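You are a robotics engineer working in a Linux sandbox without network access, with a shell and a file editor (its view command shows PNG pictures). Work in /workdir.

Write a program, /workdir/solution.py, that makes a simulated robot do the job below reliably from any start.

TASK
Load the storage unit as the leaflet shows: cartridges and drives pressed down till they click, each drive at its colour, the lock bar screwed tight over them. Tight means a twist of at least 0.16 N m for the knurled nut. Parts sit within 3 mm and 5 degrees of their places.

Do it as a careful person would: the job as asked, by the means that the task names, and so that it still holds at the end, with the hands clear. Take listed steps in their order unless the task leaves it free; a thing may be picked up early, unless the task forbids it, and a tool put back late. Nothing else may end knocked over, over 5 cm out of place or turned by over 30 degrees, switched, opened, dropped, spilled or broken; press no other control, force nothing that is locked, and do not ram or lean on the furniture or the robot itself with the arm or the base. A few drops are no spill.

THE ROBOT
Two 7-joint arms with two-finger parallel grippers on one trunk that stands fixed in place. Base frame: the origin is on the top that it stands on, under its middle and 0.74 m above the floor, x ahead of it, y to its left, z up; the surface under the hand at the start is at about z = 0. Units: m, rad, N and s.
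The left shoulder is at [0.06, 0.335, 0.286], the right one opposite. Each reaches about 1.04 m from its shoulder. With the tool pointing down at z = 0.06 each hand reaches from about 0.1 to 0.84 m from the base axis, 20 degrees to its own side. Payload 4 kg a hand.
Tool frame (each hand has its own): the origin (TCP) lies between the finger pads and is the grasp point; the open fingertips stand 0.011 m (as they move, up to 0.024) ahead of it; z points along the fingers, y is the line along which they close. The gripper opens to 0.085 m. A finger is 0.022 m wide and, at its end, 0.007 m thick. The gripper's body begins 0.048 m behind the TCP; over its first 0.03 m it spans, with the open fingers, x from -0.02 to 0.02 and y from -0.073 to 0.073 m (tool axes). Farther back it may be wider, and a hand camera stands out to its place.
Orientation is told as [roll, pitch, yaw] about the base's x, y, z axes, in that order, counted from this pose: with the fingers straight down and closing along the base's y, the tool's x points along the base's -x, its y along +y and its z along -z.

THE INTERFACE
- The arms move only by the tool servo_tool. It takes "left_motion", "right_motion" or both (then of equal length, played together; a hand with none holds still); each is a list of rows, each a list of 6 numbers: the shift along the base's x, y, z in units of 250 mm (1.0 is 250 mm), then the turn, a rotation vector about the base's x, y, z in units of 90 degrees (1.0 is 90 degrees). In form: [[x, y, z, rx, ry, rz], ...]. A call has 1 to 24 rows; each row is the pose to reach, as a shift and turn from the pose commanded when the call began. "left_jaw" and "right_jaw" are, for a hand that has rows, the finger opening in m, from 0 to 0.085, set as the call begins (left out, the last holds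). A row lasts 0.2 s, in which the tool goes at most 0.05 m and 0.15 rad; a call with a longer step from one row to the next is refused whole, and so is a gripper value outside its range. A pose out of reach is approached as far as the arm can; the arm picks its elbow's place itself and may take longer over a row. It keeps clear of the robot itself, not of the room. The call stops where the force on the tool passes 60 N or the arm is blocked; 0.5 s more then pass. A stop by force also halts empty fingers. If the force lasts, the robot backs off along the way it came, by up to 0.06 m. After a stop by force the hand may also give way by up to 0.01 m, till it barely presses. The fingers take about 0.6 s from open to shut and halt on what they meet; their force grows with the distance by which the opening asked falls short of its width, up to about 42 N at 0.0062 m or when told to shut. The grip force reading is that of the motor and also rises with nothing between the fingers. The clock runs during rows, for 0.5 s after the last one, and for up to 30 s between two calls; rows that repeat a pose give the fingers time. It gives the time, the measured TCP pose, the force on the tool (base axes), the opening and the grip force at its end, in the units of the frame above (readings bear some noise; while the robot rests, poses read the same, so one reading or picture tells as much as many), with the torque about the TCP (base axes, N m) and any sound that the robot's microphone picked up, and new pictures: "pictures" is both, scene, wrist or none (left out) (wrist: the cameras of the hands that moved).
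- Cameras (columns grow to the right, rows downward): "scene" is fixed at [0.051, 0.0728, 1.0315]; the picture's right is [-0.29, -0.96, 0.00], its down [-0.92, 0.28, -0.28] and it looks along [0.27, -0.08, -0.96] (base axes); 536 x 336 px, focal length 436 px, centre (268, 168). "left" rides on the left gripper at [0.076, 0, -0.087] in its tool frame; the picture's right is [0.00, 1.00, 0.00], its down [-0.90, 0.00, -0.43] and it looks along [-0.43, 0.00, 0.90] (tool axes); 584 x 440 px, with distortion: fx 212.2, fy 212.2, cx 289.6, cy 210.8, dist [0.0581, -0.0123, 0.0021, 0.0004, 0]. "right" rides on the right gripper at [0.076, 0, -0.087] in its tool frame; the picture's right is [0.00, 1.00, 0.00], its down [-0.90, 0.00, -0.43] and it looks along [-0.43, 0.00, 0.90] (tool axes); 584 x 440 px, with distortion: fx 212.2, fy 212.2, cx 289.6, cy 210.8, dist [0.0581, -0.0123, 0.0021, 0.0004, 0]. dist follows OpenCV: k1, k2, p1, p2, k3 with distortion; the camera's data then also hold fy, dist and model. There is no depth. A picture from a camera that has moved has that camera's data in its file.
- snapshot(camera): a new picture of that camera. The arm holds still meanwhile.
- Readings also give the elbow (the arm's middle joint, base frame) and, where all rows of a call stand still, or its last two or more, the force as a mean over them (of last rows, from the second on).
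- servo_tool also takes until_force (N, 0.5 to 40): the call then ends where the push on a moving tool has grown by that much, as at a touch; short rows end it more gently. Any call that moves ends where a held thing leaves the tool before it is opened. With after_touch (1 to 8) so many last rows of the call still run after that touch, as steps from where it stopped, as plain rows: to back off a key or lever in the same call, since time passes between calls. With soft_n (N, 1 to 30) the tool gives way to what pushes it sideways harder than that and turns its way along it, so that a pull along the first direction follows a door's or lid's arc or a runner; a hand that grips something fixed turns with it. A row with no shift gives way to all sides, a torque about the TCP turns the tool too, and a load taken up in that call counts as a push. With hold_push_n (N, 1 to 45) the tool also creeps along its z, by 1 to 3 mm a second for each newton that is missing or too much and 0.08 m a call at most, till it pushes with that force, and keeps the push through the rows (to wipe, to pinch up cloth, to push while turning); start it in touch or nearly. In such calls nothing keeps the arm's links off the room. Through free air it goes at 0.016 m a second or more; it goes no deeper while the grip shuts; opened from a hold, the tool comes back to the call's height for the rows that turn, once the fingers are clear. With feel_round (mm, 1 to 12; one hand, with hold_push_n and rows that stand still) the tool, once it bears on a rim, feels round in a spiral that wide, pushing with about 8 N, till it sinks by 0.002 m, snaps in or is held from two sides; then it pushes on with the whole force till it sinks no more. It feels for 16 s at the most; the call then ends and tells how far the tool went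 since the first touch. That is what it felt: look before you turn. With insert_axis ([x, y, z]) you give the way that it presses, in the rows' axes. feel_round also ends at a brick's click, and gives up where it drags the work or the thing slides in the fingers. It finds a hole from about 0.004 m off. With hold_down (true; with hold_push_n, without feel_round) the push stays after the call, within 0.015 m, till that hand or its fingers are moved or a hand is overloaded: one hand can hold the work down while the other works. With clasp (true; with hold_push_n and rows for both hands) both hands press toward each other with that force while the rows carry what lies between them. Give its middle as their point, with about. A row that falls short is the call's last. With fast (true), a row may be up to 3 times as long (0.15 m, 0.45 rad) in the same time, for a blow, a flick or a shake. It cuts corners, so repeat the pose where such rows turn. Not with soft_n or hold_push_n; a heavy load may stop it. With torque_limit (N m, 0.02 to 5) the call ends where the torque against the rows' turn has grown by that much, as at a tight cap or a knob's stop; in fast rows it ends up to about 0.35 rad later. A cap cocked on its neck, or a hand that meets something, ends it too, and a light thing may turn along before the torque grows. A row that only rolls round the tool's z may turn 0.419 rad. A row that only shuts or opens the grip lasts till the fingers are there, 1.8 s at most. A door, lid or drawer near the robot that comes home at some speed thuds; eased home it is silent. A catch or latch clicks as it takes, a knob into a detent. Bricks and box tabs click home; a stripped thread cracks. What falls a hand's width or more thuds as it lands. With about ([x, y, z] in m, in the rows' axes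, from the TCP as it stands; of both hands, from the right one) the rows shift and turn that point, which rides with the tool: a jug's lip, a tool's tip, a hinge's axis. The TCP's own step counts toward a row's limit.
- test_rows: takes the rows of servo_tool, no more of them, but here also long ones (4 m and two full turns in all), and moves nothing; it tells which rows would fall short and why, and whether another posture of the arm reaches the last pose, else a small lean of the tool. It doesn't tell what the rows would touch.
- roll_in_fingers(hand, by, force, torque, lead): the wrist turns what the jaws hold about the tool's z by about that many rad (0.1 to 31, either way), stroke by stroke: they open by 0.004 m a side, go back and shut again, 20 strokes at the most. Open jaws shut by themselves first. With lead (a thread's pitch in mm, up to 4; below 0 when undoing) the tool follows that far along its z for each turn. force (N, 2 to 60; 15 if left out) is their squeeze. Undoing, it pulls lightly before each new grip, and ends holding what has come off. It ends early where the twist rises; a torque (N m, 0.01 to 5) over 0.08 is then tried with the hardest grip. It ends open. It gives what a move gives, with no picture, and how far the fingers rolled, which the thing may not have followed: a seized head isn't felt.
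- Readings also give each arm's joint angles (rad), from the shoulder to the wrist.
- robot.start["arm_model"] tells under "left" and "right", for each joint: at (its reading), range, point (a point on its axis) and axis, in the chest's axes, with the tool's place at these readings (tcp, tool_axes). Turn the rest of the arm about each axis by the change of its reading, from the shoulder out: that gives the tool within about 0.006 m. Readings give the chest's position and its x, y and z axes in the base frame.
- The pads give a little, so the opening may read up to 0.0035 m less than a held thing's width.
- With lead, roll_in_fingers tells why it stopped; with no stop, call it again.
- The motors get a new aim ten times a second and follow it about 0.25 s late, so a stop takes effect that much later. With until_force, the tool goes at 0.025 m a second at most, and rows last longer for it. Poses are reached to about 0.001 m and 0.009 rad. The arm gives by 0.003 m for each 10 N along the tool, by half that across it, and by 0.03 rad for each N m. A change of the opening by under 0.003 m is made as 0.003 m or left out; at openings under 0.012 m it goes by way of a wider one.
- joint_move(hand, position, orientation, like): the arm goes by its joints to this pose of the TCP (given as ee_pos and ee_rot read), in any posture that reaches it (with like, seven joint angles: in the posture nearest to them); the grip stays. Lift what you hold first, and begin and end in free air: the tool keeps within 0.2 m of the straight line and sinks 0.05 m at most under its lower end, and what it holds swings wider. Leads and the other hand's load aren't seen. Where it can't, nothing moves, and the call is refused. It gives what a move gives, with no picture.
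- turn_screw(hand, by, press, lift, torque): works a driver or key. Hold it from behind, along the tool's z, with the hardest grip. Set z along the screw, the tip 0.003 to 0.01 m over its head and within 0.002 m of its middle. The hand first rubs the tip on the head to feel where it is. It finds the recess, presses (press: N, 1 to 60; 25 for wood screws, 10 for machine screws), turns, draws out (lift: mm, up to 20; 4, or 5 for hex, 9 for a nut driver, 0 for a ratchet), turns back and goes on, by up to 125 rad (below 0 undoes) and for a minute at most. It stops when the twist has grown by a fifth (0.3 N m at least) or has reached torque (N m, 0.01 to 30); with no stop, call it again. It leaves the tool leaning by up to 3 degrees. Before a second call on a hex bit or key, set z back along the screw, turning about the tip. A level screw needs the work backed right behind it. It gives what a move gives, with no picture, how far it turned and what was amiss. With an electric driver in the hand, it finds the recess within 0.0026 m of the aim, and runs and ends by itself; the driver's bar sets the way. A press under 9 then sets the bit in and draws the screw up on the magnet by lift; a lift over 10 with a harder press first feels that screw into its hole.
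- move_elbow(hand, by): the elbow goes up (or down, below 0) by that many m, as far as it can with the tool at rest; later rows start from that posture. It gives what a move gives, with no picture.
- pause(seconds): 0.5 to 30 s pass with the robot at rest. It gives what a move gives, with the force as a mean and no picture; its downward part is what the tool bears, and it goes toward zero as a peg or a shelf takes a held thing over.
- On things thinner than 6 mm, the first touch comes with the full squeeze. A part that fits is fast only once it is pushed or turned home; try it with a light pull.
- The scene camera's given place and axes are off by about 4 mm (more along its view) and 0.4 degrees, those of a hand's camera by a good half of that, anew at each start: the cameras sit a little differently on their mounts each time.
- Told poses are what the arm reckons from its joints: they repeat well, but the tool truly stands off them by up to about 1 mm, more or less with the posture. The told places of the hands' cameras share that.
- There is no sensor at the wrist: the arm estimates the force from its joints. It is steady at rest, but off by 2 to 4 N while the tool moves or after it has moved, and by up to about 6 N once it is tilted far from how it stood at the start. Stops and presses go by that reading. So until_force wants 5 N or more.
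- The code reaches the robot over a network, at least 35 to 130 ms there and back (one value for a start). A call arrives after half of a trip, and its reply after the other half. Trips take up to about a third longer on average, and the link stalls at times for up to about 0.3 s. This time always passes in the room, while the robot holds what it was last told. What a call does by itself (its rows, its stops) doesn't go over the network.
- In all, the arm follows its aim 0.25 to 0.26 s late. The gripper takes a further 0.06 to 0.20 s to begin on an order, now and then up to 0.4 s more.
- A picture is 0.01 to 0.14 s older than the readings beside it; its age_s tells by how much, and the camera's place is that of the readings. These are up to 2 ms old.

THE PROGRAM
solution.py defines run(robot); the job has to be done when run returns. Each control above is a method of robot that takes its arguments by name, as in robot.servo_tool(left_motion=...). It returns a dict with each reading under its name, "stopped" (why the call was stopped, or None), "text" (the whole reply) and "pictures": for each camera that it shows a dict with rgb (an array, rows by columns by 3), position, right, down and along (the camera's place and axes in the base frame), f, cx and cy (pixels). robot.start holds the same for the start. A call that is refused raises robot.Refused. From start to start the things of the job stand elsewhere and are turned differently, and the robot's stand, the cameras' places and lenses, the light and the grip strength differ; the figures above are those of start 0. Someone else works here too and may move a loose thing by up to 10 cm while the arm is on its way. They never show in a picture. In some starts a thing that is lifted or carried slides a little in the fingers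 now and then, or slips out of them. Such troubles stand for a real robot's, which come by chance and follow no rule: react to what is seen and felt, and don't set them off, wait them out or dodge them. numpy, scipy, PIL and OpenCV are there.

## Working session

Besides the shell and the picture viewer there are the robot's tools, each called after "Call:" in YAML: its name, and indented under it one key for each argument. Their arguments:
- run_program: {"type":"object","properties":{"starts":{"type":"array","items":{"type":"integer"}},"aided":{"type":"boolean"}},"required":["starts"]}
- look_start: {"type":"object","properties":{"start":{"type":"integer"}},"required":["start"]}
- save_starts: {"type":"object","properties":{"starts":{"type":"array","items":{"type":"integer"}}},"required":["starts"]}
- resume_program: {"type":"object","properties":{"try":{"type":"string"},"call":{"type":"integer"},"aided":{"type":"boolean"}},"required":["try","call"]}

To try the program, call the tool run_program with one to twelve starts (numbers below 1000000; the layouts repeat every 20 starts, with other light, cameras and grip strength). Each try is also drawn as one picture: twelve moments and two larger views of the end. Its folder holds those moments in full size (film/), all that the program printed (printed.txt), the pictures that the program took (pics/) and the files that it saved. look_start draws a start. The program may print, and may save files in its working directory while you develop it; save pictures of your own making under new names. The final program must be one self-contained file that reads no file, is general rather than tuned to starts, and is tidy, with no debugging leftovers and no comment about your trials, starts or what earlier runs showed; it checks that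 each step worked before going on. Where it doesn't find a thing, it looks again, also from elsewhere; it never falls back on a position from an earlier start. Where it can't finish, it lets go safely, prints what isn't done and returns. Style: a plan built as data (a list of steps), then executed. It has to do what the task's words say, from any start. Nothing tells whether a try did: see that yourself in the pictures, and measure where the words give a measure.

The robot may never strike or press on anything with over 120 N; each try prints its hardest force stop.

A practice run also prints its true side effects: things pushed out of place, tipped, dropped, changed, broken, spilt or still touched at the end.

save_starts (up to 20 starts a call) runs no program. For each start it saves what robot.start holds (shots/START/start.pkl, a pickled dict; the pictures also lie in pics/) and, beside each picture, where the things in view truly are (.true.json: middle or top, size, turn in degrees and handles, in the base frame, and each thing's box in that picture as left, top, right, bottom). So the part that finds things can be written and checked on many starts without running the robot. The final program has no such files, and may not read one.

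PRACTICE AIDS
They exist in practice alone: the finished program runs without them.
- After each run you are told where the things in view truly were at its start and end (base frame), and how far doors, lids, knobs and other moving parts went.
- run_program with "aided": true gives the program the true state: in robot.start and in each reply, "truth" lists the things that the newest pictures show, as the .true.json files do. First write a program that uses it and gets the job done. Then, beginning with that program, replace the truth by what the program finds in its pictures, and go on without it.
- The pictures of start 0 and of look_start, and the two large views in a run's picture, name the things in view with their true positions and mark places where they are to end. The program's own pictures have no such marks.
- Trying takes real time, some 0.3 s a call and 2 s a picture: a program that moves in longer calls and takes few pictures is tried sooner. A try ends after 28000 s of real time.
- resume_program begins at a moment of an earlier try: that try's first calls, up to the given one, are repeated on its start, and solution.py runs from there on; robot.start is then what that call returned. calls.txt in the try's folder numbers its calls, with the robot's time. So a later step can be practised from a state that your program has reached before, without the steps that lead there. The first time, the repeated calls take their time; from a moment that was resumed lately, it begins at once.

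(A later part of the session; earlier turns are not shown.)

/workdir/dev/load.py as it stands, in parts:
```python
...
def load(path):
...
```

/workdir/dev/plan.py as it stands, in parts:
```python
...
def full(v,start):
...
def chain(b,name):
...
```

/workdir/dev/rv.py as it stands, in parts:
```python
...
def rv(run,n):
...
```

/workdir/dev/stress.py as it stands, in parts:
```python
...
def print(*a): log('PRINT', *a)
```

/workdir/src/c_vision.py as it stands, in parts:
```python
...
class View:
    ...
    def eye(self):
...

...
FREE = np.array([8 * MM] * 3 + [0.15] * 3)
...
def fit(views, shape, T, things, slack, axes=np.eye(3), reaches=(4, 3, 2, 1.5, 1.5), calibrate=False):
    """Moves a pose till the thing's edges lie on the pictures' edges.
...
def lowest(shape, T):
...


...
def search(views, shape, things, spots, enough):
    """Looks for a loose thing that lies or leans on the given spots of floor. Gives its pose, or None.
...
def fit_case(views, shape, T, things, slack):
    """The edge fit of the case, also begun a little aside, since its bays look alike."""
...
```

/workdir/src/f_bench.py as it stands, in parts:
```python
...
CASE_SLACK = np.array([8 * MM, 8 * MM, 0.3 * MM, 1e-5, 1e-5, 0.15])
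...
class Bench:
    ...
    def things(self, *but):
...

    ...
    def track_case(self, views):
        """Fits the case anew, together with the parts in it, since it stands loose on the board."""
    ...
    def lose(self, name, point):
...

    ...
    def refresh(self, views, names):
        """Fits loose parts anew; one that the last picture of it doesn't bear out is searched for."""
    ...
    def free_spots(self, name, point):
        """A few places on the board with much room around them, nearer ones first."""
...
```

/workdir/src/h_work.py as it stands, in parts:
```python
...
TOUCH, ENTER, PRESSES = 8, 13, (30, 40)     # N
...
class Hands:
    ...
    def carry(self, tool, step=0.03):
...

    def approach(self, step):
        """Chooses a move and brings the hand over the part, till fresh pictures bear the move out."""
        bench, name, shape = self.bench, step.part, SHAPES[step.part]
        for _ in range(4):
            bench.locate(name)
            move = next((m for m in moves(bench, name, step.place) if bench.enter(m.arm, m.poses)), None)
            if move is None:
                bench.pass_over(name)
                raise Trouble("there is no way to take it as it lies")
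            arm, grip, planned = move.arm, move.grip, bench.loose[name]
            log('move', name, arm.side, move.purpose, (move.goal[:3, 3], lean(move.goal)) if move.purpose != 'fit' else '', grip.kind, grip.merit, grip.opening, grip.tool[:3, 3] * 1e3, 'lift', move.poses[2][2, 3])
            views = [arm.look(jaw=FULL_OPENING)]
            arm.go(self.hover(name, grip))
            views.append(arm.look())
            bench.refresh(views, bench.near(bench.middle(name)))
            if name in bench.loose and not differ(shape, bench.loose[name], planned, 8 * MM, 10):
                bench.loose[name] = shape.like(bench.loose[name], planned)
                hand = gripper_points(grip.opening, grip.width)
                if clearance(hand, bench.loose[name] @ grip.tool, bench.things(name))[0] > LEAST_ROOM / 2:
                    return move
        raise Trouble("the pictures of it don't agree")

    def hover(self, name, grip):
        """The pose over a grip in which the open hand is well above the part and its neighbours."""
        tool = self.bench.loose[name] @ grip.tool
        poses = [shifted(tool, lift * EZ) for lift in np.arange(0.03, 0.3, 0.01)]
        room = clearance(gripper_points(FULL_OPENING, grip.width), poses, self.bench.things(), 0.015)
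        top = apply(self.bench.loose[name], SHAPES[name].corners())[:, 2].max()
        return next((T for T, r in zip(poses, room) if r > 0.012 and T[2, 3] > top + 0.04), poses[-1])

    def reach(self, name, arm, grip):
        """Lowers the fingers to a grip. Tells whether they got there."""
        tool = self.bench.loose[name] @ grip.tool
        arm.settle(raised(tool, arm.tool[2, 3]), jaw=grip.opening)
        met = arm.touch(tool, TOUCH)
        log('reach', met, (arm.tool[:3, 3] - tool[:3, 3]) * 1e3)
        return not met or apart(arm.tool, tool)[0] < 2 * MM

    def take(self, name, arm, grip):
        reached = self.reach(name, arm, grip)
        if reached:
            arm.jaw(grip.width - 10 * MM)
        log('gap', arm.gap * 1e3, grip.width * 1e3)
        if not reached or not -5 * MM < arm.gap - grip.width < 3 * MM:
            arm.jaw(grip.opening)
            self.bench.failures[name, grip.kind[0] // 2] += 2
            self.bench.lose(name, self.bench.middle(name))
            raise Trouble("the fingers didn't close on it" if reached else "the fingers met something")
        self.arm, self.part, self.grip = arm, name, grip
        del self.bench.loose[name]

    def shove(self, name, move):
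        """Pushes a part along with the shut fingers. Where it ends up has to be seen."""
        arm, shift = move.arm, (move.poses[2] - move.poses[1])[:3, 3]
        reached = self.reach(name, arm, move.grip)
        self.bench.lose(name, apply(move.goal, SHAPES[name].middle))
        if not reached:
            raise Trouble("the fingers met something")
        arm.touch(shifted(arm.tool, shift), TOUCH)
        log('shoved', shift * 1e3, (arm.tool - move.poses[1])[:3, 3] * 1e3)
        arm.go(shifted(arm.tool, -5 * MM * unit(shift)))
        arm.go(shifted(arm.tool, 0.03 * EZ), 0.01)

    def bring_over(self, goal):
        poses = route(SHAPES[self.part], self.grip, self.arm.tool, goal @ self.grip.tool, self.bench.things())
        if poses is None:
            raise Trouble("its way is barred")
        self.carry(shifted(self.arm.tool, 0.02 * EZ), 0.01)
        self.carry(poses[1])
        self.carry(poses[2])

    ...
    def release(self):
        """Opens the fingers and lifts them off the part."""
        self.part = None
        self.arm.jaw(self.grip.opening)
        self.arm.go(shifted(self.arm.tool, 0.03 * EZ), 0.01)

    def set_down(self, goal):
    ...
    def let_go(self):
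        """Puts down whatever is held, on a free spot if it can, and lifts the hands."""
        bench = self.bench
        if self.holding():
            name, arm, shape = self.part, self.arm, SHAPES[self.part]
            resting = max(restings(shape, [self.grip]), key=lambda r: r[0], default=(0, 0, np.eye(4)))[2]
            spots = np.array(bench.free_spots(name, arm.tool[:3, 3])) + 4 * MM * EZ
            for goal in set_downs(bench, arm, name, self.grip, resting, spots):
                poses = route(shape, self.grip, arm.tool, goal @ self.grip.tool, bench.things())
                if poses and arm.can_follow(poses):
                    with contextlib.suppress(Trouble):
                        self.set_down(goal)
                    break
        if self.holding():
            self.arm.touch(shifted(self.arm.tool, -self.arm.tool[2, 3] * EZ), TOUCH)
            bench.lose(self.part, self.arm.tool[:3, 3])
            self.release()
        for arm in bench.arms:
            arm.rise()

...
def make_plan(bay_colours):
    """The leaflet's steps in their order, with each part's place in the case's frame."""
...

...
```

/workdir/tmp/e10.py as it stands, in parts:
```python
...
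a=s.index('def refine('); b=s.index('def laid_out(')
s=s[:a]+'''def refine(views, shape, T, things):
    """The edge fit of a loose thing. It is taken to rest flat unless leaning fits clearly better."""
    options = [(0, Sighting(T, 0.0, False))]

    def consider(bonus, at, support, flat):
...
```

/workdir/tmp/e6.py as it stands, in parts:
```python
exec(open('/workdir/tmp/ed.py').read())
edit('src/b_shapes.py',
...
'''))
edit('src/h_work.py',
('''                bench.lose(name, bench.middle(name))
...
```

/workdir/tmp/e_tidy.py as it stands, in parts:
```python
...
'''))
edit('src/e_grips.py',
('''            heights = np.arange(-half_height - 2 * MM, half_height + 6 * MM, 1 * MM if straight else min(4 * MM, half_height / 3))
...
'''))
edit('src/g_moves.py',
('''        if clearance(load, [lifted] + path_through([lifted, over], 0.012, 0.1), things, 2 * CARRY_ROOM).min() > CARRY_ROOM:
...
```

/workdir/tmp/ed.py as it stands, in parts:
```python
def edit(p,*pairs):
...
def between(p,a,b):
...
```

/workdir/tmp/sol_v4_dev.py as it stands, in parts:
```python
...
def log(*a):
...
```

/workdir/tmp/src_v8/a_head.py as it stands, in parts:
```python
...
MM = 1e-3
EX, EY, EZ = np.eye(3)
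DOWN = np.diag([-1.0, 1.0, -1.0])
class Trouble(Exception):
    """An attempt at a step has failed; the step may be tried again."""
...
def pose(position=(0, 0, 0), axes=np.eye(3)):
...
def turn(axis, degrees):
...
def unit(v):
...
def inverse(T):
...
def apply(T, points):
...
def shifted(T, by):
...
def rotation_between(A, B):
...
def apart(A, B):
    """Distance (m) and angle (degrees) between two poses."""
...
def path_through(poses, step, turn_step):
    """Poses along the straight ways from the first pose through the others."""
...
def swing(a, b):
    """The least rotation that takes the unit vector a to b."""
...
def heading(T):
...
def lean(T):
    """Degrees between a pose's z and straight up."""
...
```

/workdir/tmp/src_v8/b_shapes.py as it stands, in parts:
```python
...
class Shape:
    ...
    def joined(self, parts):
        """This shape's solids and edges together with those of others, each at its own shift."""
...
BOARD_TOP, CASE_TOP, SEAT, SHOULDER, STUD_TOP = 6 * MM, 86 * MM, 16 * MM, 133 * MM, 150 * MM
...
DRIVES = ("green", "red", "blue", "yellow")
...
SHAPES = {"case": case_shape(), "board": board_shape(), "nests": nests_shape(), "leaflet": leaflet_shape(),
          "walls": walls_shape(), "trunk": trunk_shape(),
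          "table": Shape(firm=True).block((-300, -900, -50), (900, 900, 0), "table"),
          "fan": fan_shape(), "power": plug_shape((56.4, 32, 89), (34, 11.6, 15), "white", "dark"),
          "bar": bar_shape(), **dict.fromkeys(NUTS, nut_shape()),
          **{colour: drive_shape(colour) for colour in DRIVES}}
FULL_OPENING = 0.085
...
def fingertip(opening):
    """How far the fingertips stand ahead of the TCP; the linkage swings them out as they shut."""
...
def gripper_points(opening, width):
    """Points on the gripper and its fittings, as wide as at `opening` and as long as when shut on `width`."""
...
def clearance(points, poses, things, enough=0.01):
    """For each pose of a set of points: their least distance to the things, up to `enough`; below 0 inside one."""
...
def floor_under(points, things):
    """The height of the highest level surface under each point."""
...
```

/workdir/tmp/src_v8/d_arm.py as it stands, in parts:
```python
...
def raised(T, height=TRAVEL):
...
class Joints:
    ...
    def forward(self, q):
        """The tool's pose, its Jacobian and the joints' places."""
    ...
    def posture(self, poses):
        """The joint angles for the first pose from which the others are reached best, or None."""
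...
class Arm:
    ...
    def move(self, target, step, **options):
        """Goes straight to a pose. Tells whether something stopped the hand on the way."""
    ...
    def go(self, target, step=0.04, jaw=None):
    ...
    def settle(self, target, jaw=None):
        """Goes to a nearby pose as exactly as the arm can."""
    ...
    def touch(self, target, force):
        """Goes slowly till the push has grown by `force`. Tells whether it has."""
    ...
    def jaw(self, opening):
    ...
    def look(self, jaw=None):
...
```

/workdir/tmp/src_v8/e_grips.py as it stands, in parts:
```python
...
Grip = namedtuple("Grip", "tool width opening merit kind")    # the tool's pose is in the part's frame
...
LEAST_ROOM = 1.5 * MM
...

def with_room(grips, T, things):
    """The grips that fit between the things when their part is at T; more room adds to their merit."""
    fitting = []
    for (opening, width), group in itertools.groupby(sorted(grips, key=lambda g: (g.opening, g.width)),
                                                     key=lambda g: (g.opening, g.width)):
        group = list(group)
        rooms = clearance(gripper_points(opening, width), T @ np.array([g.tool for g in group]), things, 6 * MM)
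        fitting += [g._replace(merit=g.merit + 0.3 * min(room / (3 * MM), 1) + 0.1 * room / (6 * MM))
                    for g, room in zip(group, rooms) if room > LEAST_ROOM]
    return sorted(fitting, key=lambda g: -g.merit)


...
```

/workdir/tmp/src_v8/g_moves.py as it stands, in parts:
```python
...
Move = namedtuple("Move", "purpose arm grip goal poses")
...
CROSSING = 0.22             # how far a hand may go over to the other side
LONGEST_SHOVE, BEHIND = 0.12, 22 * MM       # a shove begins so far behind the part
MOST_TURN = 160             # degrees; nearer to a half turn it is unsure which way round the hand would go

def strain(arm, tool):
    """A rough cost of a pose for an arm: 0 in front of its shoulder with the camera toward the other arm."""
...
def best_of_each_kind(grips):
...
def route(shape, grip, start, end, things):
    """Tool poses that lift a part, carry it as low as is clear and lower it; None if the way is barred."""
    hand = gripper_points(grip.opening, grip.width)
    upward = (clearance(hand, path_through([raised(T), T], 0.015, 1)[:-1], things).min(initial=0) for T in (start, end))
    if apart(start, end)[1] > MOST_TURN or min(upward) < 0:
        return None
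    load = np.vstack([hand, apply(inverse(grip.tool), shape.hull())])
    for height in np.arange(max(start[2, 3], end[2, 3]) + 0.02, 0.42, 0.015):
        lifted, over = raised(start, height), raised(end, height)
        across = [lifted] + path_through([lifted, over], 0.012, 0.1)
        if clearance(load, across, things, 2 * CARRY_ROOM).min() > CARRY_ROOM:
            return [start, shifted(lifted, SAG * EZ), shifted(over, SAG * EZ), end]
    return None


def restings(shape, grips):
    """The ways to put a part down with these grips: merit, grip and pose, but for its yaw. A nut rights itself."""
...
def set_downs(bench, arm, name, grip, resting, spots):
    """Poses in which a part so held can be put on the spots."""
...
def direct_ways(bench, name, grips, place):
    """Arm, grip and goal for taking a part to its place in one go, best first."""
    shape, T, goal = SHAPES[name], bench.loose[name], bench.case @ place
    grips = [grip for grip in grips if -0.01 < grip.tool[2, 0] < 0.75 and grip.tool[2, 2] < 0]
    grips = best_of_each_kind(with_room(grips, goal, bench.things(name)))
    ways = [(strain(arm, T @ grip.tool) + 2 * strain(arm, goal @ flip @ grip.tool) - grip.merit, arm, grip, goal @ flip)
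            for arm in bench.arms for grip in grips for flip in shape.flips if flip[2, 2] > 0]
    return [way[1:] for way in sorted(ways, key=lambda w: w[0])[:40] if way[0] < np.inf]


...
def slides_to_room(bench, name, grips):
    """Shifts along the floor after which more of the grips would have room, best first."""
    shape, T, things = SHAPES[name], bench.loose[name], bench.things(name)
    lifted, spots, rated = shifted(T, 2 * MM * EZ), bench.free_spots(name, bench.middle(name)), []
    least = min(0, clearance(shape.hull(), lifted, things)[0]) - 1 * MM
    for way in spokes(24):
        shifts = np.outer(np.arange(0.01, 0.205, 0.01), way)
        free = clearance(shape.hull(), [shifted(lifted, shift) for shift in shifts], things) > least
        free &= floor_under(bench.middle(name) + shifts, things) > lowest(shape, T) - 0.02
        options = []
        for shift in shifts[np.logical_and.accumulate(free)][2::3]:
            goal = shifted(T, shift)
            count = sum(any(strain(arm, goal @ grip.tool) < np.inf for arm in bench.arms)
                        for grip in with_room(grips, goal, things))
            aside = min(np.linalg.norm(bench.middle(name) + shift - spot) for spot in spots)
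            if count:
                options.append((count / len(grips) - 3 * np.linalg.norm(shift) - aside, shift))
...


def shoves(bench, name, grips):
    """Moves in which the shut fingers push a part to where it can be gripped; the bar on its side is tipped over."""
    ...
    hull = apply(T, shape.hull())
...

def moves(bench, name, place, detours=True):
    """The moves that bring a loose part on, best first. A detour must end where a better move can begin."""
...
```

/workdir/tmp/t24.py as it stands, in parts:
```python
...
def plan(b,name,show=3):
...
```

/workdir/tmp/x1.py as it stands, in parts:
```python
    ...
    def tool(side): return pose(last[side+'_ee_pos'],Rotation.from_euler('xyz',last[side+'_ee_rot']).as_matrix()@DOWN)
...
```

View /workdir/tmp/a.png

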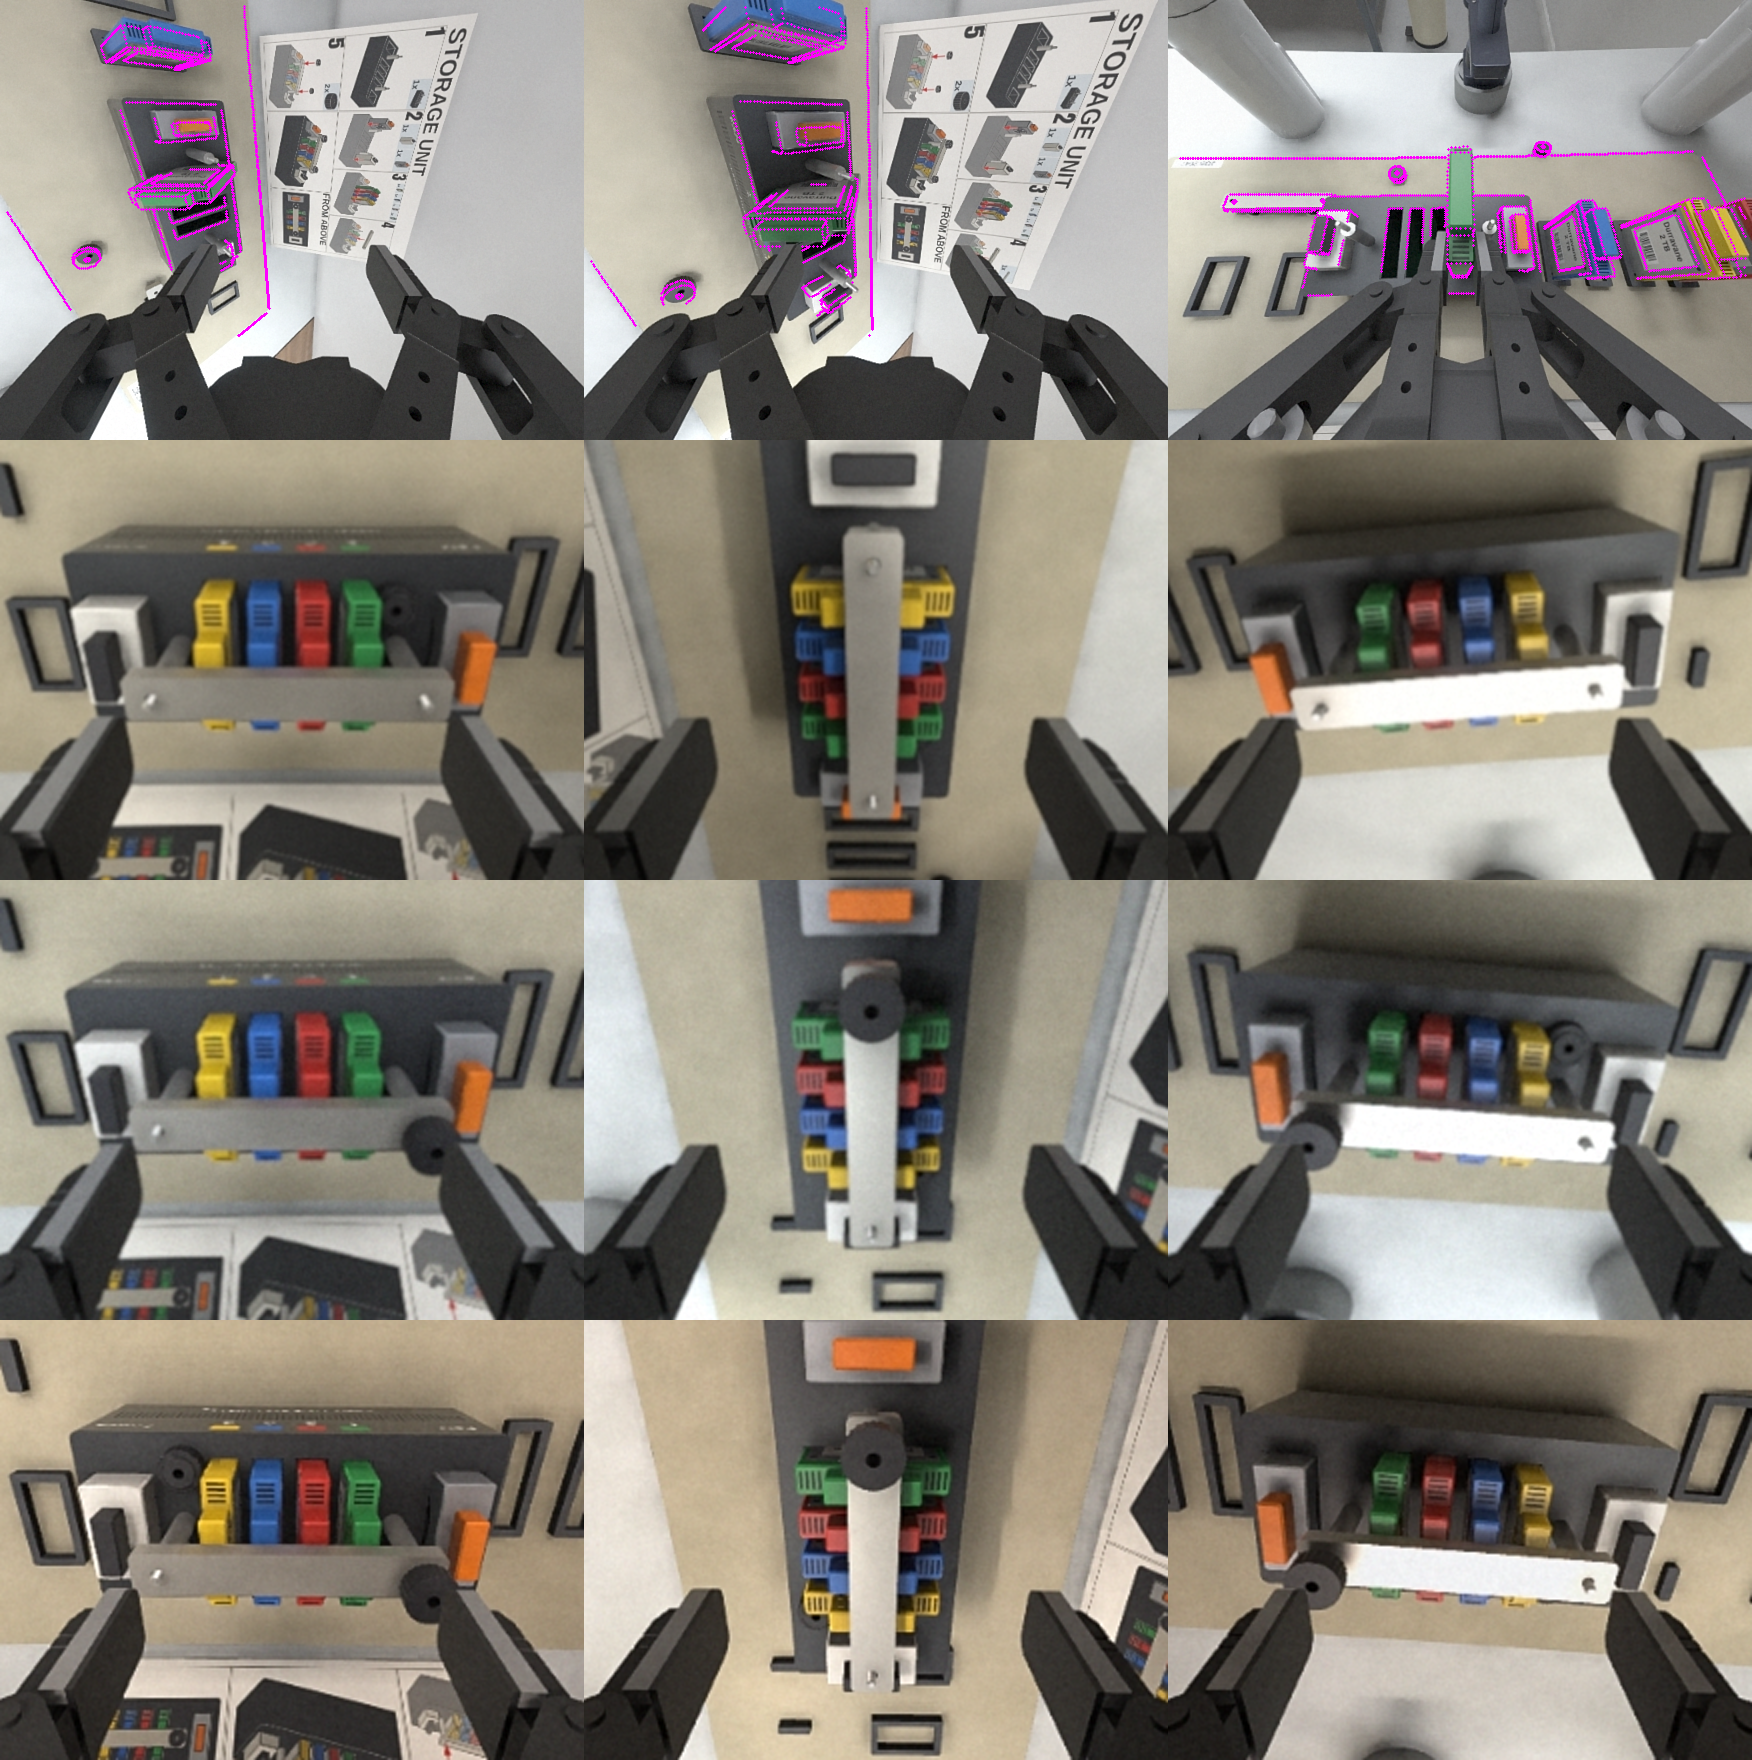

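```bash
cd /workdir && cat > tmp/rolled.py <<'E'
exec(open('/workdir/dev/rv.py').read())
import copy
for d in sorted(glob.glob('/workdir/runs/034_*')):
    run=d.split('/')[-1]; k=0
    for n in range(12,len(glob.glob(d+'/v*.pkl'))+1):
        t=pickle.load(open(f'{d}/v{n:03d}.pkl','rb'))['tool']
        if abs(t[2,1])<0.5: continue
        k+=1
        if k%2 or k>4: continue
        v=rv(run,n); b=v.bench
        whole=SHAPES['case'].joined([(SHAPES[m],T[:3,3]) for m,T in b.fitted.items()]); th=b.things('case',*b.fitted)
        T,s=fit_case([v],whole,b.case,th,CASE_SLACK)
        F,s2=fit([v],whole,T,th,FREE,reaches=(3,2,2,1.5,1.5))
        mid=np.array([0,0,.086])
        print(run[-3:],n,'closing',t[:3,1].round(1),'x',t[:3,0].round(1),'shift',((T-b.case)[:3,3]*1e3).round(1),round(heading(T)-heading(b.case),2),round(s,2),'free',((apply(F,mid)-apply(b.case,mid))*1e3).round(1),np.degrees(rotation_between(b.case,F)).round(1),round(s2,2))
E
python3 tmp/rolled.py; grep -m3 "calibrated" runs/034_start405/log.txt; grep "959s c399\|952s c398" runs/034_start405/log.txt; python3 - <<'E'
exec(open('/workdir/dev/plan.py').read())
v=rv('034_start405',81); b=full(v,405); arm=b.arms[0]
print('tool',v.tool[:3,3],v.tool[:3,2],v.tool[:3,0])
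for dz in (0,-0.01,-0.04,-0.08):
    T=shifted(v.tool,dz*EZ); q=arm.joints.posture([T])
    if q is None: print(dz,None); continue
    pts=arm.joints.forward(q)[2]; print(dz,q.round(2),pts[3:].round(3).tolist(),clearance(np.zeros((1,3)),[pose(p) for p in pts[3:]],arm.joints.room,0.3).round(3))
E
```

```text
400 30 closing [-0.7  0.  -0.7] x [-0. -1.  0.] shift [-2.   0.4  0.4] -0.45 0.94 free [-2.4  0.1  1.1] [ 0.2  0.2 -0.3] 0.93
400 59 closing [-0.7  0.  -0.7] x [-0. -1. -0.] shift [-2.6  0.1 -0.2] -0.29 0.99 free [-2.6  0.1 -0.1] [ 0.3  0.2 -0.2] 0.99
402 51 closing [-0.8  0.   0.6] x [-0. -1. -0.] shift [-0.2 -0.5 -0.3] -0.48 0.99 free [-0.3 -0.5 -0.5] [-0.3 -0.1 -0.4] 0.99
402 105 closing [0.7 0.  0.7] x [-0.  1.  0.] shift [ 0.1  0.2 -0.6] 0.04 0.71 free [ 0.1  0.2 -0.9] [-0.2 -0.1 -0. ] 0.71
403 58 closing [-0.7  0.   0.7] x [ 0.2 -1.   0.2] shift [0.3 0.  0.1] 0.04 0.88 free [0.3 0.1 0. ] [-0.3  0.1  0.2] 0.89
403 104 closing [-0.7  0.   0.7] x [ 0.2 -1.   0.2] shift [0.6 0.1 0. ] -0.12 0.88 free [ 0.4  0.2 -0.2] [-0.3  0.2  0.1] 0.88
404 55 closing [-0.7 -0.  -0.7] x [ 0. -1. -0.] shift [-0.9  0.9 -0.3] 0.21 0.9 free [-0.8  1.  -0.6] [-0.5 -0.   0. ] 0.9
404 65 closing [-0.7 -0.  -0.7] x [-0. -1.  0.] shift [-1.1  0.9 -0. ] 0.12 0.86 free [-1.2  1.  -0.1] [-0.5  0.1 -0.1] 0.87
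405 56 closing [0.7 0.  0.7] x [ 0.  1. -0.] shift [2.3 4.2 0.1] 0.11 0.84 free [2.1 4.2 0.7] [ 0.8 -0.5  0.4] 0.94
405 61 closing [ 0.7 -0.   0.7] x [0. 1. 0.] shift [ 2.4  4.1 -0.1] 0.08 0.85 free [2.2 4.2 0.5] [ 0.9 -0.6  0.3] 0.96
406 77 closing [-0.7 -0.  -0.7] x [-0. -1.  0.] shift [-0.5  0.7 -0.2] -0.21 0.77 free [-0.4  0.7 -0.3] [-0.1  0.2 -0.3] 0.78
406 111 closing [ 0.7 -0.  -0.7] x [ 0.  1. -0.] shift [ 0.6  0.3 -0.4] 0.05 0.71 free [ 0.4  0.2 -0.7] [-0.1  0.3  0.1] 0.72
407 103 closing [ 0.7 -0.  -0.7] x [0.4 0.9 0.3] shift [ 0.2 -0.6 -0.5] 0.02 0.88 free [ 0.1 -0.6 -0.7] [ 0.5  0.2 -0.2] 0.9
32s c17 p4 calibrated right [0.304 -0.081 0.000] -0.267 0.984 3 [0.076 -0.001 -0.088]
73s c33 p8 calibrated left [0.305 -0.080 0.000] 0.341 0.971 3 [0.076 0.000 -0.088]
952s c398 p81 lowered [-0.506 36.2 84.2] 
959s c399 p81 STOP stopped in row 3 (right hand): it sank and bears again, or is held from two sides; the commanded pose is now the measured one [0.354 -0.044 0.170] [0.435 -0.274 0.468] [-0.100 -1.9 0.900]
959s c399 p81 elbow -0.026 [0.435 -0.274 0.468]
tool [ 0.345 -0.046  0.194] [-0.716  0.004 -0.698] [-0.698  0.003  0.716]
0 [ 0.47  0.83 -0.06  1.28 -0.34  1.74  2.67] [[0.338, -0.193, 0.57], [0.488, -0.095, 0.464], [0.566, -0.048, 0.41], [0.446, -0.047, 0.293]] [0.3   0.177 0.099 0.162]
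-0.01 [ 0.47  0.84 -0.06  1.29 -0.33  1.72  2.68] [[0.342, -0.192, 0.566], [0.49, -0.094, 0.456], [0.566, -0.048, 0.4], [0.446, -0.047, 0.283]] [0.3   0.176 0.099 0.157]
-0.04 [ 0.47  0.88 -0.06  1.31 -0.33  1.66  2.7 ] [[0.352, -0.187, 0.553], [0.493, -0.093, 0.432], [0.566, -0.048, 0.37], [0.446, -0.047, 0.253]] [0.3   0.172 0.099 0.144]
-0.08 None
```

```bash
cd /workdir && python3 - <<'E'
exec(open('/workdir/dev/plan.py').read())
v=rv('034_start405',81); b=full(v,405); arm=b.arms[0]; grip=v.grip; shape=SHAPES['green']
tool=pose((0.354,-0.044,0.170),turn(EY,5)@v.tool[:3,:3])
rs=list(restings(shape,[grip])); print(len(rs),[(round(r[0],2),round(lean(r[2]))) for r in rs])
resting=max(rs,key=lambda r:r[0],default=(0,0,np.eye(4)))[2]
spots=np.array(b.free_spots('green',tool[:3,3]))+4*MM*EZ
G=list(set_downs(b,arm,'green',grip,resting,spots)); print(len(G))
hand=gripper_points(grip.opening,grip.width)
print('start',clearance(hand,path_through([raised(tool),tool],0.015,1),b.things()).round(4))
print([route(shape,grip,tool,g@grip.tool,b.things()) is not None for g in G],[round(apart(tool,g@grip.tool)[1]) for g in G])
E
```

```text
2 [(np.float64(2.88), 0), (np.float64(2.43), 90)]
12
start [-0.001 -0.001 -0.001 -0.001 -0.001 -0.001 -0.001 -0.001 -0.001]
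[False, False, False, False, False, False, False, False, False, False, False, False] [90, 60, 120, 30, 90, 120, 60, 150, 90, 120, 60, 150]
```

```bash
cd /workdir && python3 - <<'E'
exec(open('/workdir/tmp/ed.py').read())
edit('src/e_grips.py',
('''def with_room(grips, T, things):''','''def drawn_back(tool):
    """The tool moved up off a part, along the faces of its pads."""
    closing = tool[:3, 1]
    return shifted(tool, 0.03 * unit(EZ - closing[2] * closing))


def way_down(tool):
    """The poses through which the hand comes down to a part."""
    return [raised(drawn_back(tool)), drawn_back(tool), tool]


def with_room(grips, T, things):'''))
p='src/g_moves.py'
edit(p,
('''LONGEST_SHOVE, BEHIND = 0.12, 22 * MM       # a shove begins so far behind the part
''','''LONGEST_SHOVE = 0.12
PUSH_GAP, RAKE_GAP = 12 * MM, 2.5 * MM      # between the fingers and the part when a shove begins
'''),
('''    upward = (clearance(hand, path_through([raised(T), T], 0.015, 1)[:-1], things).min(initial=0) for T in (start, end))
''','''    upward = (clearance(hand, path_through(way_down(T), 0.015, 1)[:-1], things).min() for T in (start, end))
'''),
('''        lifted, over = raised(start, height), raised(end, height)
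''','''        lifted, over = raised(drawn_back(start), height), raised(end, height)
'''),
('''    grips = [grip for grip in grips if -0.01 < grip.tool[2, 0] < 0.75 and grip.tool[2, 2] < 0]
''','''    grips = [grip for grip in grips if -0.01 < grip.tool[2, 0] < 0.75 and grip.tool[2, 2] < 0]
'''),
('''        shifts = np.outer(np.arange(0.01, 0.205, 0.01), way)
''','''        shifts = np.outer(np.arange(0.01, 0.202, 0.005), way)
'''),
('''        free &= floor_under(bench.middle(name) + shifts, things) > lowest(shape, T) - 0.02
''','''        free &= floor_under(bench.middle(name) + shifts + 4 * MM * way, things) > lowest(shape, T) - 0.02
'''),
('''        for shift in shifts[np.logical_and.accumulate(free)][2::3]:
''','''        for shift in shifts[np.logical_and.accumulate(free)][::-6]:
'''),
(between(p,'def shoves(','def moves('),'''def pushes(middle, hull, way, height):
    """Costs and poses for the shut fingers to stand behind a part, with their tips at a height."""
    for aside, yaw, pitch in itertools.product((0, 12, -12, 24, -24), range(0, 360, 30), (0, 20, -20, 40, -40)):
        line = middle + aside * MM * np.cross(EZ, way)
        met = hull[(np.abs((hull - line) @ np.cross(EZ, way)) < 5 * MM) & (hull[:, 2] < height + 0.03)]
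        if len(met):
            behind = line + (((met - line) @ way).min() - PUSH_GAP - 10 * MM) * way
            axes = swing(EX, way) @ turn(EZ, yaw) @ turn(EY, pitch) @ DOWN
            start = pose(np.r_[behind[:2], height + abs(pitch) / 5 * MM], axes) @ pose(-fingertip(0) * EZ)
            yield abs(aside) / 30 + abs(pitch) / 200 + 0.1 * (yaw % 90 > 0), start


def rakes(middle, hull, way):
    """Costs and poses for one finger of the open hand to lean over a part, with its tip behind the part's top."""
    for aside, yaw, slant, depth in itertools.product((0, 3, -3, 6, -6), (90, -90), (20, 28, 36, 44), (2.5, 7)):
        axes = swing(EX, way) @ turn(EY, slant)
        tip = np.r_[middle[:2], hull[:, 2].max() - depth * MM] + aside * MM * np.cross(EZ, way)
        pad = axes[:, 0]
        tip += (((hull[hull[:, 2] > tip[2]] - tip) @ pad).min() / (way @ pad) - RAKE_GAP) * way
        start = pose(tip + FULL_OPENING / 2 * pad, axes @ turn(EZ, yaw) @ DOWN) @ pose(-fingertip(FULL_OPENING) * EZ)
        yield abs(aside) / 30 + slant / 200 - depth / 10, start


def shoves(bench, name, grips):
    """Moves in which the fingers push a part to where it can be gripped.

    The bar on its side is tipped over, and a nut in a nook is raked out.
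    """
    shape, T, middle, things = SHAPES[name], bench.loose[name], bench.middle(name), bench.things(name)
    hull = apply(T, shape.hull())
    if grips:
        above_floor = with_room(grips, T, [(SHAPES["table"], pose(hull[:, 2].min() * EZ))])
        shifts, height = slides_to_room(bench, name, best_of_each_kind(above_floor)), hull[:, 2].min() + 4 * MM
    else:
        shifts, height = [s * 0.025 * unit(T[:3, 2] * (1, 1, 0)) for s in (1, -1)], hull[:, 2].max() - 6 * MM
    for raking, shift in itertools.product((False, True) if shape.round else (False,), shifts):
        way, opening, gap = unit(shift), FULL_OPENING * raking, RAKE_GAP if raking else PUSH_GAP
        stances = rakes(middle, hull, way) if raking else pushes(middle, hull, way, height)
        ways = [(cost + strain(arm, start) + strain(arm, shifted(start, shift)), arm, start)
                for cost, start in stances for arm in bench.arms]
        ways, hand = [w for w in sorted(ways, key=lambda w: w[0]) if w[0] < np.inf], gripper_points(opening, opening)
        room = clearance(hand, [start for _, _, start in ways], things if raking else bench.things())
        for (_, arm, start), _ in itertools.islice(filter(lambda w: w[1] > LEAST_ROOM, zip(ways, room)), 25):
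            poses = way_down(start) + way_down(shifted(start, shift + gap * way))[::-1]
            free = clearance(hand, path_through(poses, 0.01, 1), things).min() > LEAST_ROOM
            if free and arm.joints.posture(poses) is not None:
                yield Move("shove", arm, Grip(inverse(T) @ start, opening, opening, 0, None), shifted(T, shift), poses)


'''))
edit('src/h_work.py',
('''            views.append(arm.look())
            bench.refresh(views''','''            views.append(arm.look())
            if floor_under(bench.middle(name)[None], [(SHAPES["case"], bench.case)]).any():
                on_case = inverse(bench.case) @ planned
                bench.track_case(views)
                bench.loose[name] = bench.case @ on_case
            bench.refresh(views'''),
('''        tool = self.bench.loose[name] @ grip.tool
        poses = [shifted(tool, lift * EZ) for lift in np.arange(0.03, 0.3, 0.01)]
''','''        tool = drawn_back(self.bench.loose[name] @ grip.tool)
        poses = [shifted(tool, lift * EZ) for lift in np.arange(0, 0.265, 0.01)]
'''),
('''        arm.settle(raised(tool, arm.tool[2, 3]), jaw=grip.opening)
        met = arm.touch(tool, TOUCH)
''','''        arm.settle(raised(drawn_back(tool), arm.tool[2, 3]), jaw=grip.opening)
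        met = arm.touch(drawn_back(tool), TOUCH) or arm.touch(tool, TOUCH)
'''),
('''        """Pushes a part along with the shut fingers. Where it ends up has to be seen."""
        arm, shift = move.arm, (move.poses[2] - move.poses[1])[:3, 3]
''','''        """Pushes a part along with the fingers. Where it ends up has to be seen."""
        arm, shift = move.arm, (move.poses[3] - move.poses[2])[:3, 3]
'''),
("(arm.tool - move.poses[1])[:3, 3] * 1e3)","(arm.tool - move.poses[2])[:3, 3] * 1e3)"),
('''        arm.go(shifted(arm.tool, -5 * MM * unit(shift)))
        arm.go(shifted(arm.tool, 0.03 * EZ), 0.01)
''','''        arm.go(shifted(arm.tool, -5 * MM * unit(shift)))
        arm.go(drawn_back(arm.tool), 0.01)
'''),
('''        self.carry(shifted(self.arm.tool, 0.02 * EZ), 0.01)
''','''        self.carry(drawn_back(self.arm.tool), 0.01)
'''),
('''        self.arm.go(shifted(self.arm.tool, 0.03 * EZ), 0.01)
''','''        self.arm.go(drawn_back(self.arm.tool), 0.01)
'''),
('''        arm.go(shifted(arm.tool, 0.03 * EZ), 0.01)
        if stops''','''        arm.go(drawn_back(arm.tool), 0.01)
        if stops'''),
('''            arm.jaw(grip.opening)
            self.bench.failures[name, grip.kind[0] // 2] += 2
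            self.bench.lose(name, self.bench.middle(name))
''','''            arm.jaw(grip.opening)
            self.bench.failures[name, grip.kind[0] // 2] += 2
            self.bench.lose(name, self.bench.middle(name))
            arm.go(drawn_back(arm.tool), 0.01)
'''),
('''        if not reached:
            raise Trouble("the fingers met something")
        arm.touch(shifted(arm.tool, shift), TOUCH)
        log('shoved', shift * 1e3, (arm.tool - move.poses[2])[:3, 3] * 1e3)
        arm.go(shifted(arm.tool, -5 * MM * unit(shift)))
        arm.go(drawn_back(arm.tool), 0.01)
''','''        if reached:
            arm.touch(shifted(arm.tool, shift), TOUCH)
            log('shoved', shift * 1e3, (arm.tool - move.poses[2])[:3, 3] * 1e3)
            arm.go(shifted(arm.tool, -5 * MM * unit(shift)))
        arm.go(drawn_back(arm.tool), 0.01)
        if not reached:
            raise Trouble("the fingers met something")
'''),
('''            self.arm.touch(shifted(self.arm.tool, -self.arm.tool[2, 3] * EZ), TOUCH)
''','''            with contextlib.suppress(Trouble):
                for height in np.arange(self.arm.tool[2, 3] - 0.02, -0.02, -0.02):
                    if self.arm.touch(pose(np.r_[self.arm.tool[:2, 3], height], self.arm.tool[:3, :3]), TOUCH):
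                        break
'''))
E
cat > tmp/rake.py <<'E'
exec(open('/workdir/dev/plan.py').read())
def info(b,name):
    step=[s for s in make_plan(DRIVES) if s.part==name][0]
    t0=time.time(); m=next(moves(b,name,step.place),None)
    if m is None: return f'NONE {time.time()-t0:.0f}s'
    return m
for run,n,name in (('034_start403',145,'nut 1'),('034_start406',160,'nut 2'),('034_start407',144,'nut 2')):
    L=open(f'/workdir/runs/{run}/log.txt').read().splitlines()
    print([l[:100] for l in L if ' search nut' in l or 'PRINT nut' in l][-6:])
v=rv('034_start407',141)
for x,y,up in [(-34,-57,180),(30,-57,180),(-26,55,180),(-22,58,180),(26,62,180),(-30,-60,0),(32,58,0),(-28,60,90),(40,-60,180),(-45,57,180)]:
    b=full(v,407); b.loose.pop('nut 2',None)
    if y>0: b.fitted['nut 1']=pose((0,-.06,.143))
    T=pose(axes=turn(EX,up)); T=shifted(T,np.array([x,y,0])*MM-apply(T,SHAPES['nut 2'].middle)*(1,1,0)); T=shifted(T,(CASE_TOP-lowest(SHAPES['nut 2'],T))*EZ)
    b.loose['nut 2']=b.case@T
    print(chain(b,'nut 2')[:330],flush=True)
E
python3 tmp/rake.py
```

```text
['1670s c811 p154 search nut 2 None', '1707s c823 p157 search nut 2 None', '1743s c835 p160 search nut 2 [[0.328 0.074 0.093] 180.0]', '1806s c861 p164 PRINT nut 2: there is no way to take it as it lies', '1865s c885 p170 search nut 2 [[0.412 0.008 0.018] 90.0]', '1865s c885 p170 search nut 2 None']
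['1734s c892 p163 search nut 2 None', '1748s c896 p164 search nut 2 None', '1775s c909 p167 search nut 2 None', '1809s c921 p170 search nut 2 None', '1867s c934 p173 search nut 2 None', '1917s c947 p176 search nut 2 None']
['1827s c919 p168 search nut 2 [[0.321 -0.088 0.093] 180.0]', '1827s c919 p168 PRINT nut 2: there is no way to take it as it lies', '1894s c943 p174 search nut 2 [[0.321 -0.088 0.093] 180.0]', '1894s c943 p174 PRINT nut 2: there is no way to take it as it lies', '1961s c967 p180 search nut 2 [[0.321 -0.088 0.093] 180.0]', '1961s c967 p180 PRINT nut 2: there is no way to take it as it lies']
nut 2 at [-34. -57.  93.] lean180 | shove l None m0.00 tilt44/44 yaw105/105 to [-44. -60.  93.] lean180 7.2s | set down l (23, -120) m1.03 tilt60/30 yaw-165/60 to [-120.  -61.   17.] lean90 4.1s | set down l (21, -60) m1.07 tilt33/35 yaw52/30 to [-120.  -61.   15.] lean25 1.8s | fit r (13, 0) m1.69 tilt0/0 yaw-90/-90 0.3s
nut 2 at [ 30. -57.  93.] lean180 | shove r None m0.00 tilt28/28 yaw-90/-90 to [ 45. -57.  93.] lean180 7.7s | set down r (3, 180) m1.48 tilt0/0 yaw-15/-90 to [  41. -380.   13.] lean180 7.3s | set down r (1, -120) m1.08 tilt60/30 yaw-75/-90 to [  41. -380.   17.] lean90 3.3s | set down r (1, -60) m1.43 tilt30/35 yaw-90/-90 to [
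nut 2 at [-26.  55.  93.] lean180 | NONE 6.8s
nut 2 at [-22.  58.  93.] lean180 | NONE 8.1s
nut 2 at [26. 62. 93.] lean180 | NONE 6.8s
nut 2 at [-30. -60.  93.] lean0 | NONE 6.5s
nut 2 at [32. 58. 93.] lean0 | shove r None m0.00 tilt36/36 yaw-105/-105 to [47. 54. 93.] lean0 6.1s | NONE 26.0s
nut 2 at [-28.  60.  98.] lean90 | shove r None m0.00 tilt36/36 yaw-105/-105 to [-47.  65.  98.] lean90 4.2s | set down l (16, 75) m1.31 tilt33/50 yaw98/-150 to [-120.   -1.   15.] lean25 2.0s | fit r (13, 0) m1.69 tilt0/0 yaw-90/-90 0.3s
nut 2 at [ 40. -60.  93.] lean180 | shove r None m0.00 tilt0/0 yaw-0/-0 to [  40. -110.   93.] lean180 5.4s | set down r (9, -135) m1.39 tilt45/45 yaw-60/-90 to [  41. -380.   17.] lean90 3.5s | set down r (9, -60) m1.36 tilt30/35 yaw-90/-90 to [  41. -380.   15.] lean25 1.5s | fit r (13, 0) m1.69 tilt0/0 yaw-90/-90 0.3s
nut 2 at [-45.  57.  93.] lean180 | set down r (2, -120) m0.88 tilt60/30 yaw165/-90 to [-120.   59.   17.] lean90 4.1s | set down l (3, 75) m1.48 tilt15/50 yaw90/-150 to [-120.  -21.   15.] lean25 1.8s | fit r (13, 0) m1.69 tilt0/0 yaw-90/-90 0.3s
```

```bash
cd /workdir; cat > tmp/nook.py <<'E'
exec(open('/workdir/dev/rv.py').read())
G=[]
def log(*a):
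    if a[0]=='guess': G.append(a)
cases=[('034_start403',133,'nut 1',(-25.5,55)),('034_start403',148,'nut 1',(-25.5,55)),('034_start406',151,'nut 2',(29.5,-57)),('034_start407',141,'nut 2',(-34,-57)),('034_start407',147,'nut 2',(-34,-57)),
       ('034_start401',88,'nut 1',None),('034_start400',179,'nut 2',None),('034_start404',111,'nut 2',None)]
for run,n,name,true in cases[int(sys.argv[1])::2]:
    vs=[rv(run,k) for k in (n-2,n-1,n)]; b=vs[-1].bench; b.lose(name,b.case[:3,3]); b.track_case(vs); out=[]
    for v in vs:
        for rep in range(2):
            b.lose(name,b.case[:3,3]); G.clear(); t0=time.time()
            if b.search(name,[v],b.case[:3,3],0.09):
                g=max(G,key=lambda g:g[5]+g[6]/3)
                out.append(f"{((b.middle(name)-b.case[:3,3])*1e3).round().astype(int).tolist()} l{lean(b.loose[name]):.0f} s{g[5]:.2f} c{g[6]:.2f}")
            else:
                g=max(G,key=lambda g:g[5],default=None)
                out.append('-' if g is None else f"-({((g[2]-b.case[:3,3])*1e3).round().astype(int).tolist()} s{g[5]:.2f} c{g[6]:.2f} i{g[7]:.1f})")
    print(run[-3:],n,true,' | '.join(out),flush=True)
E
(OMP_NUM_THREADS=1 python3 tmp/nook.py 0 > tmp/ip0.txt 2>&1 & OMP_NUM_THREADS=1 python3 tmp/nook.py 1 > tmp/ip1.txt 2>&1; wait); cat tmp/ip0.txt tmp/ip1.txt
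```

```text
403 133 (-25.5, 55) [-60, 2, 95] l74 s0.81 c0.23 | -([-25, 55, 93] s0.48 c0.43 i-0.0) | -([31, 73, 98] s0.65 c0.10 i-0.0) | -([35, 87, 98] s0.57 c0.08 i-0.0) | -([58, -21, 18] s0.48 c0.80 i0.3) | -([57, -51, 17] s0.58 c0.28 i0.4)
406 151 (29.5, -57) -([-31, 88, 109] s0.62 c0.31 i-0.0) | -([-57, -82, 97] s0.72 c0.33 i-0.0) | -([34, 92, 98] s0.58 c0.28 i-0.0) | -([23, -74, 98] s0.62 c-0.02 i0.3) | -([58, -51, 18] s0.62 c1.12 i0.4) | -([58, -70, 18] s0.57 c0.57 i0.4)
407 147 (-34, -57) [-34, -58, 93] l180 s0.83 c1.11 | [-34, -58, 93] l180 s0.85 c1.15 | -([25, 93, 118] s0.66 c0.13 i-0.0) | -([45, -89, 99] s0.67 c0.09 i-0.0) | -([57, -67, 18] s0.66 c1.19 i0.4) | -([63, -64, 36] s0.69 c0.43 i0.2)
400 179 None [-61, 52, 95] l78 s0.84 c0.46 | -([-60, 73, 96] s0.78 c0.39 i-0.1) | [-1, -93, 132] l90 s0.87 c0.85 | [-1, -93, 132] l90 s0.87 c0.80 | -([33, -90, 100] s0.65 c0.53 i0.3) | -([58, -61, 18] s0.46 c1.06 i0.3)
403 148 (-25.5, 55) -([-58, 66, 86] s0.62 c0.35 i-0.0) | -([-58, 50, 82] s0.58 c0.09 i-0.1) | -([35, 54, 129] s0.53 c0.16 i-0.0) | -([26, 83, 118] s0.67 c-0.06 i-0.0) | -([63, -57, 29] s0.52 c0.47 i0.3) | -([61, -59, 20] s0.52 c0.43 i0.3)
407 141 (-34, -57) [-34, -58, 93] l180 s0.84 c1.10 | [-34, -58, 93] l180 s0.85 c1.11 | -([33, 91, 98] s0.64 c0.46 i-0.0) | -([33, 91, 98] s0.61 c0.41 i-0.0) | [57, -31, 18] l90 s0.59 c1.22 | [58, -62, 18] l90 s0.57 c1.41
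401 88 None -([-58, -22, 94] s0.72 c0.10 i-0.1) | -([-60, 71, 95] s0.69 c0.34 i-0.1) | -([25, -75, 98] s0.68 c0.02 i0.3) | -([24, -74, 98] s0.70 c0.01 i0.3) | -([61, -58, 16] s0.45 c0.54 i0.4) | [58, -69, 17] l95 s0.64 c0.36
404 111 None [3, -61, 150] l0 s0.93 c1.05 | [3, -61, 150] l0 s0.93 c0.94 | [0, -57, 157] l0 s0.96 c1.50 | [0, -57, 157] l0 s0.96 c1.49 | -([58, -68, 18] s0.61 c1.37 i0.2) | -([57, -69, 18] s0.61 c1.36 i0.2)
```

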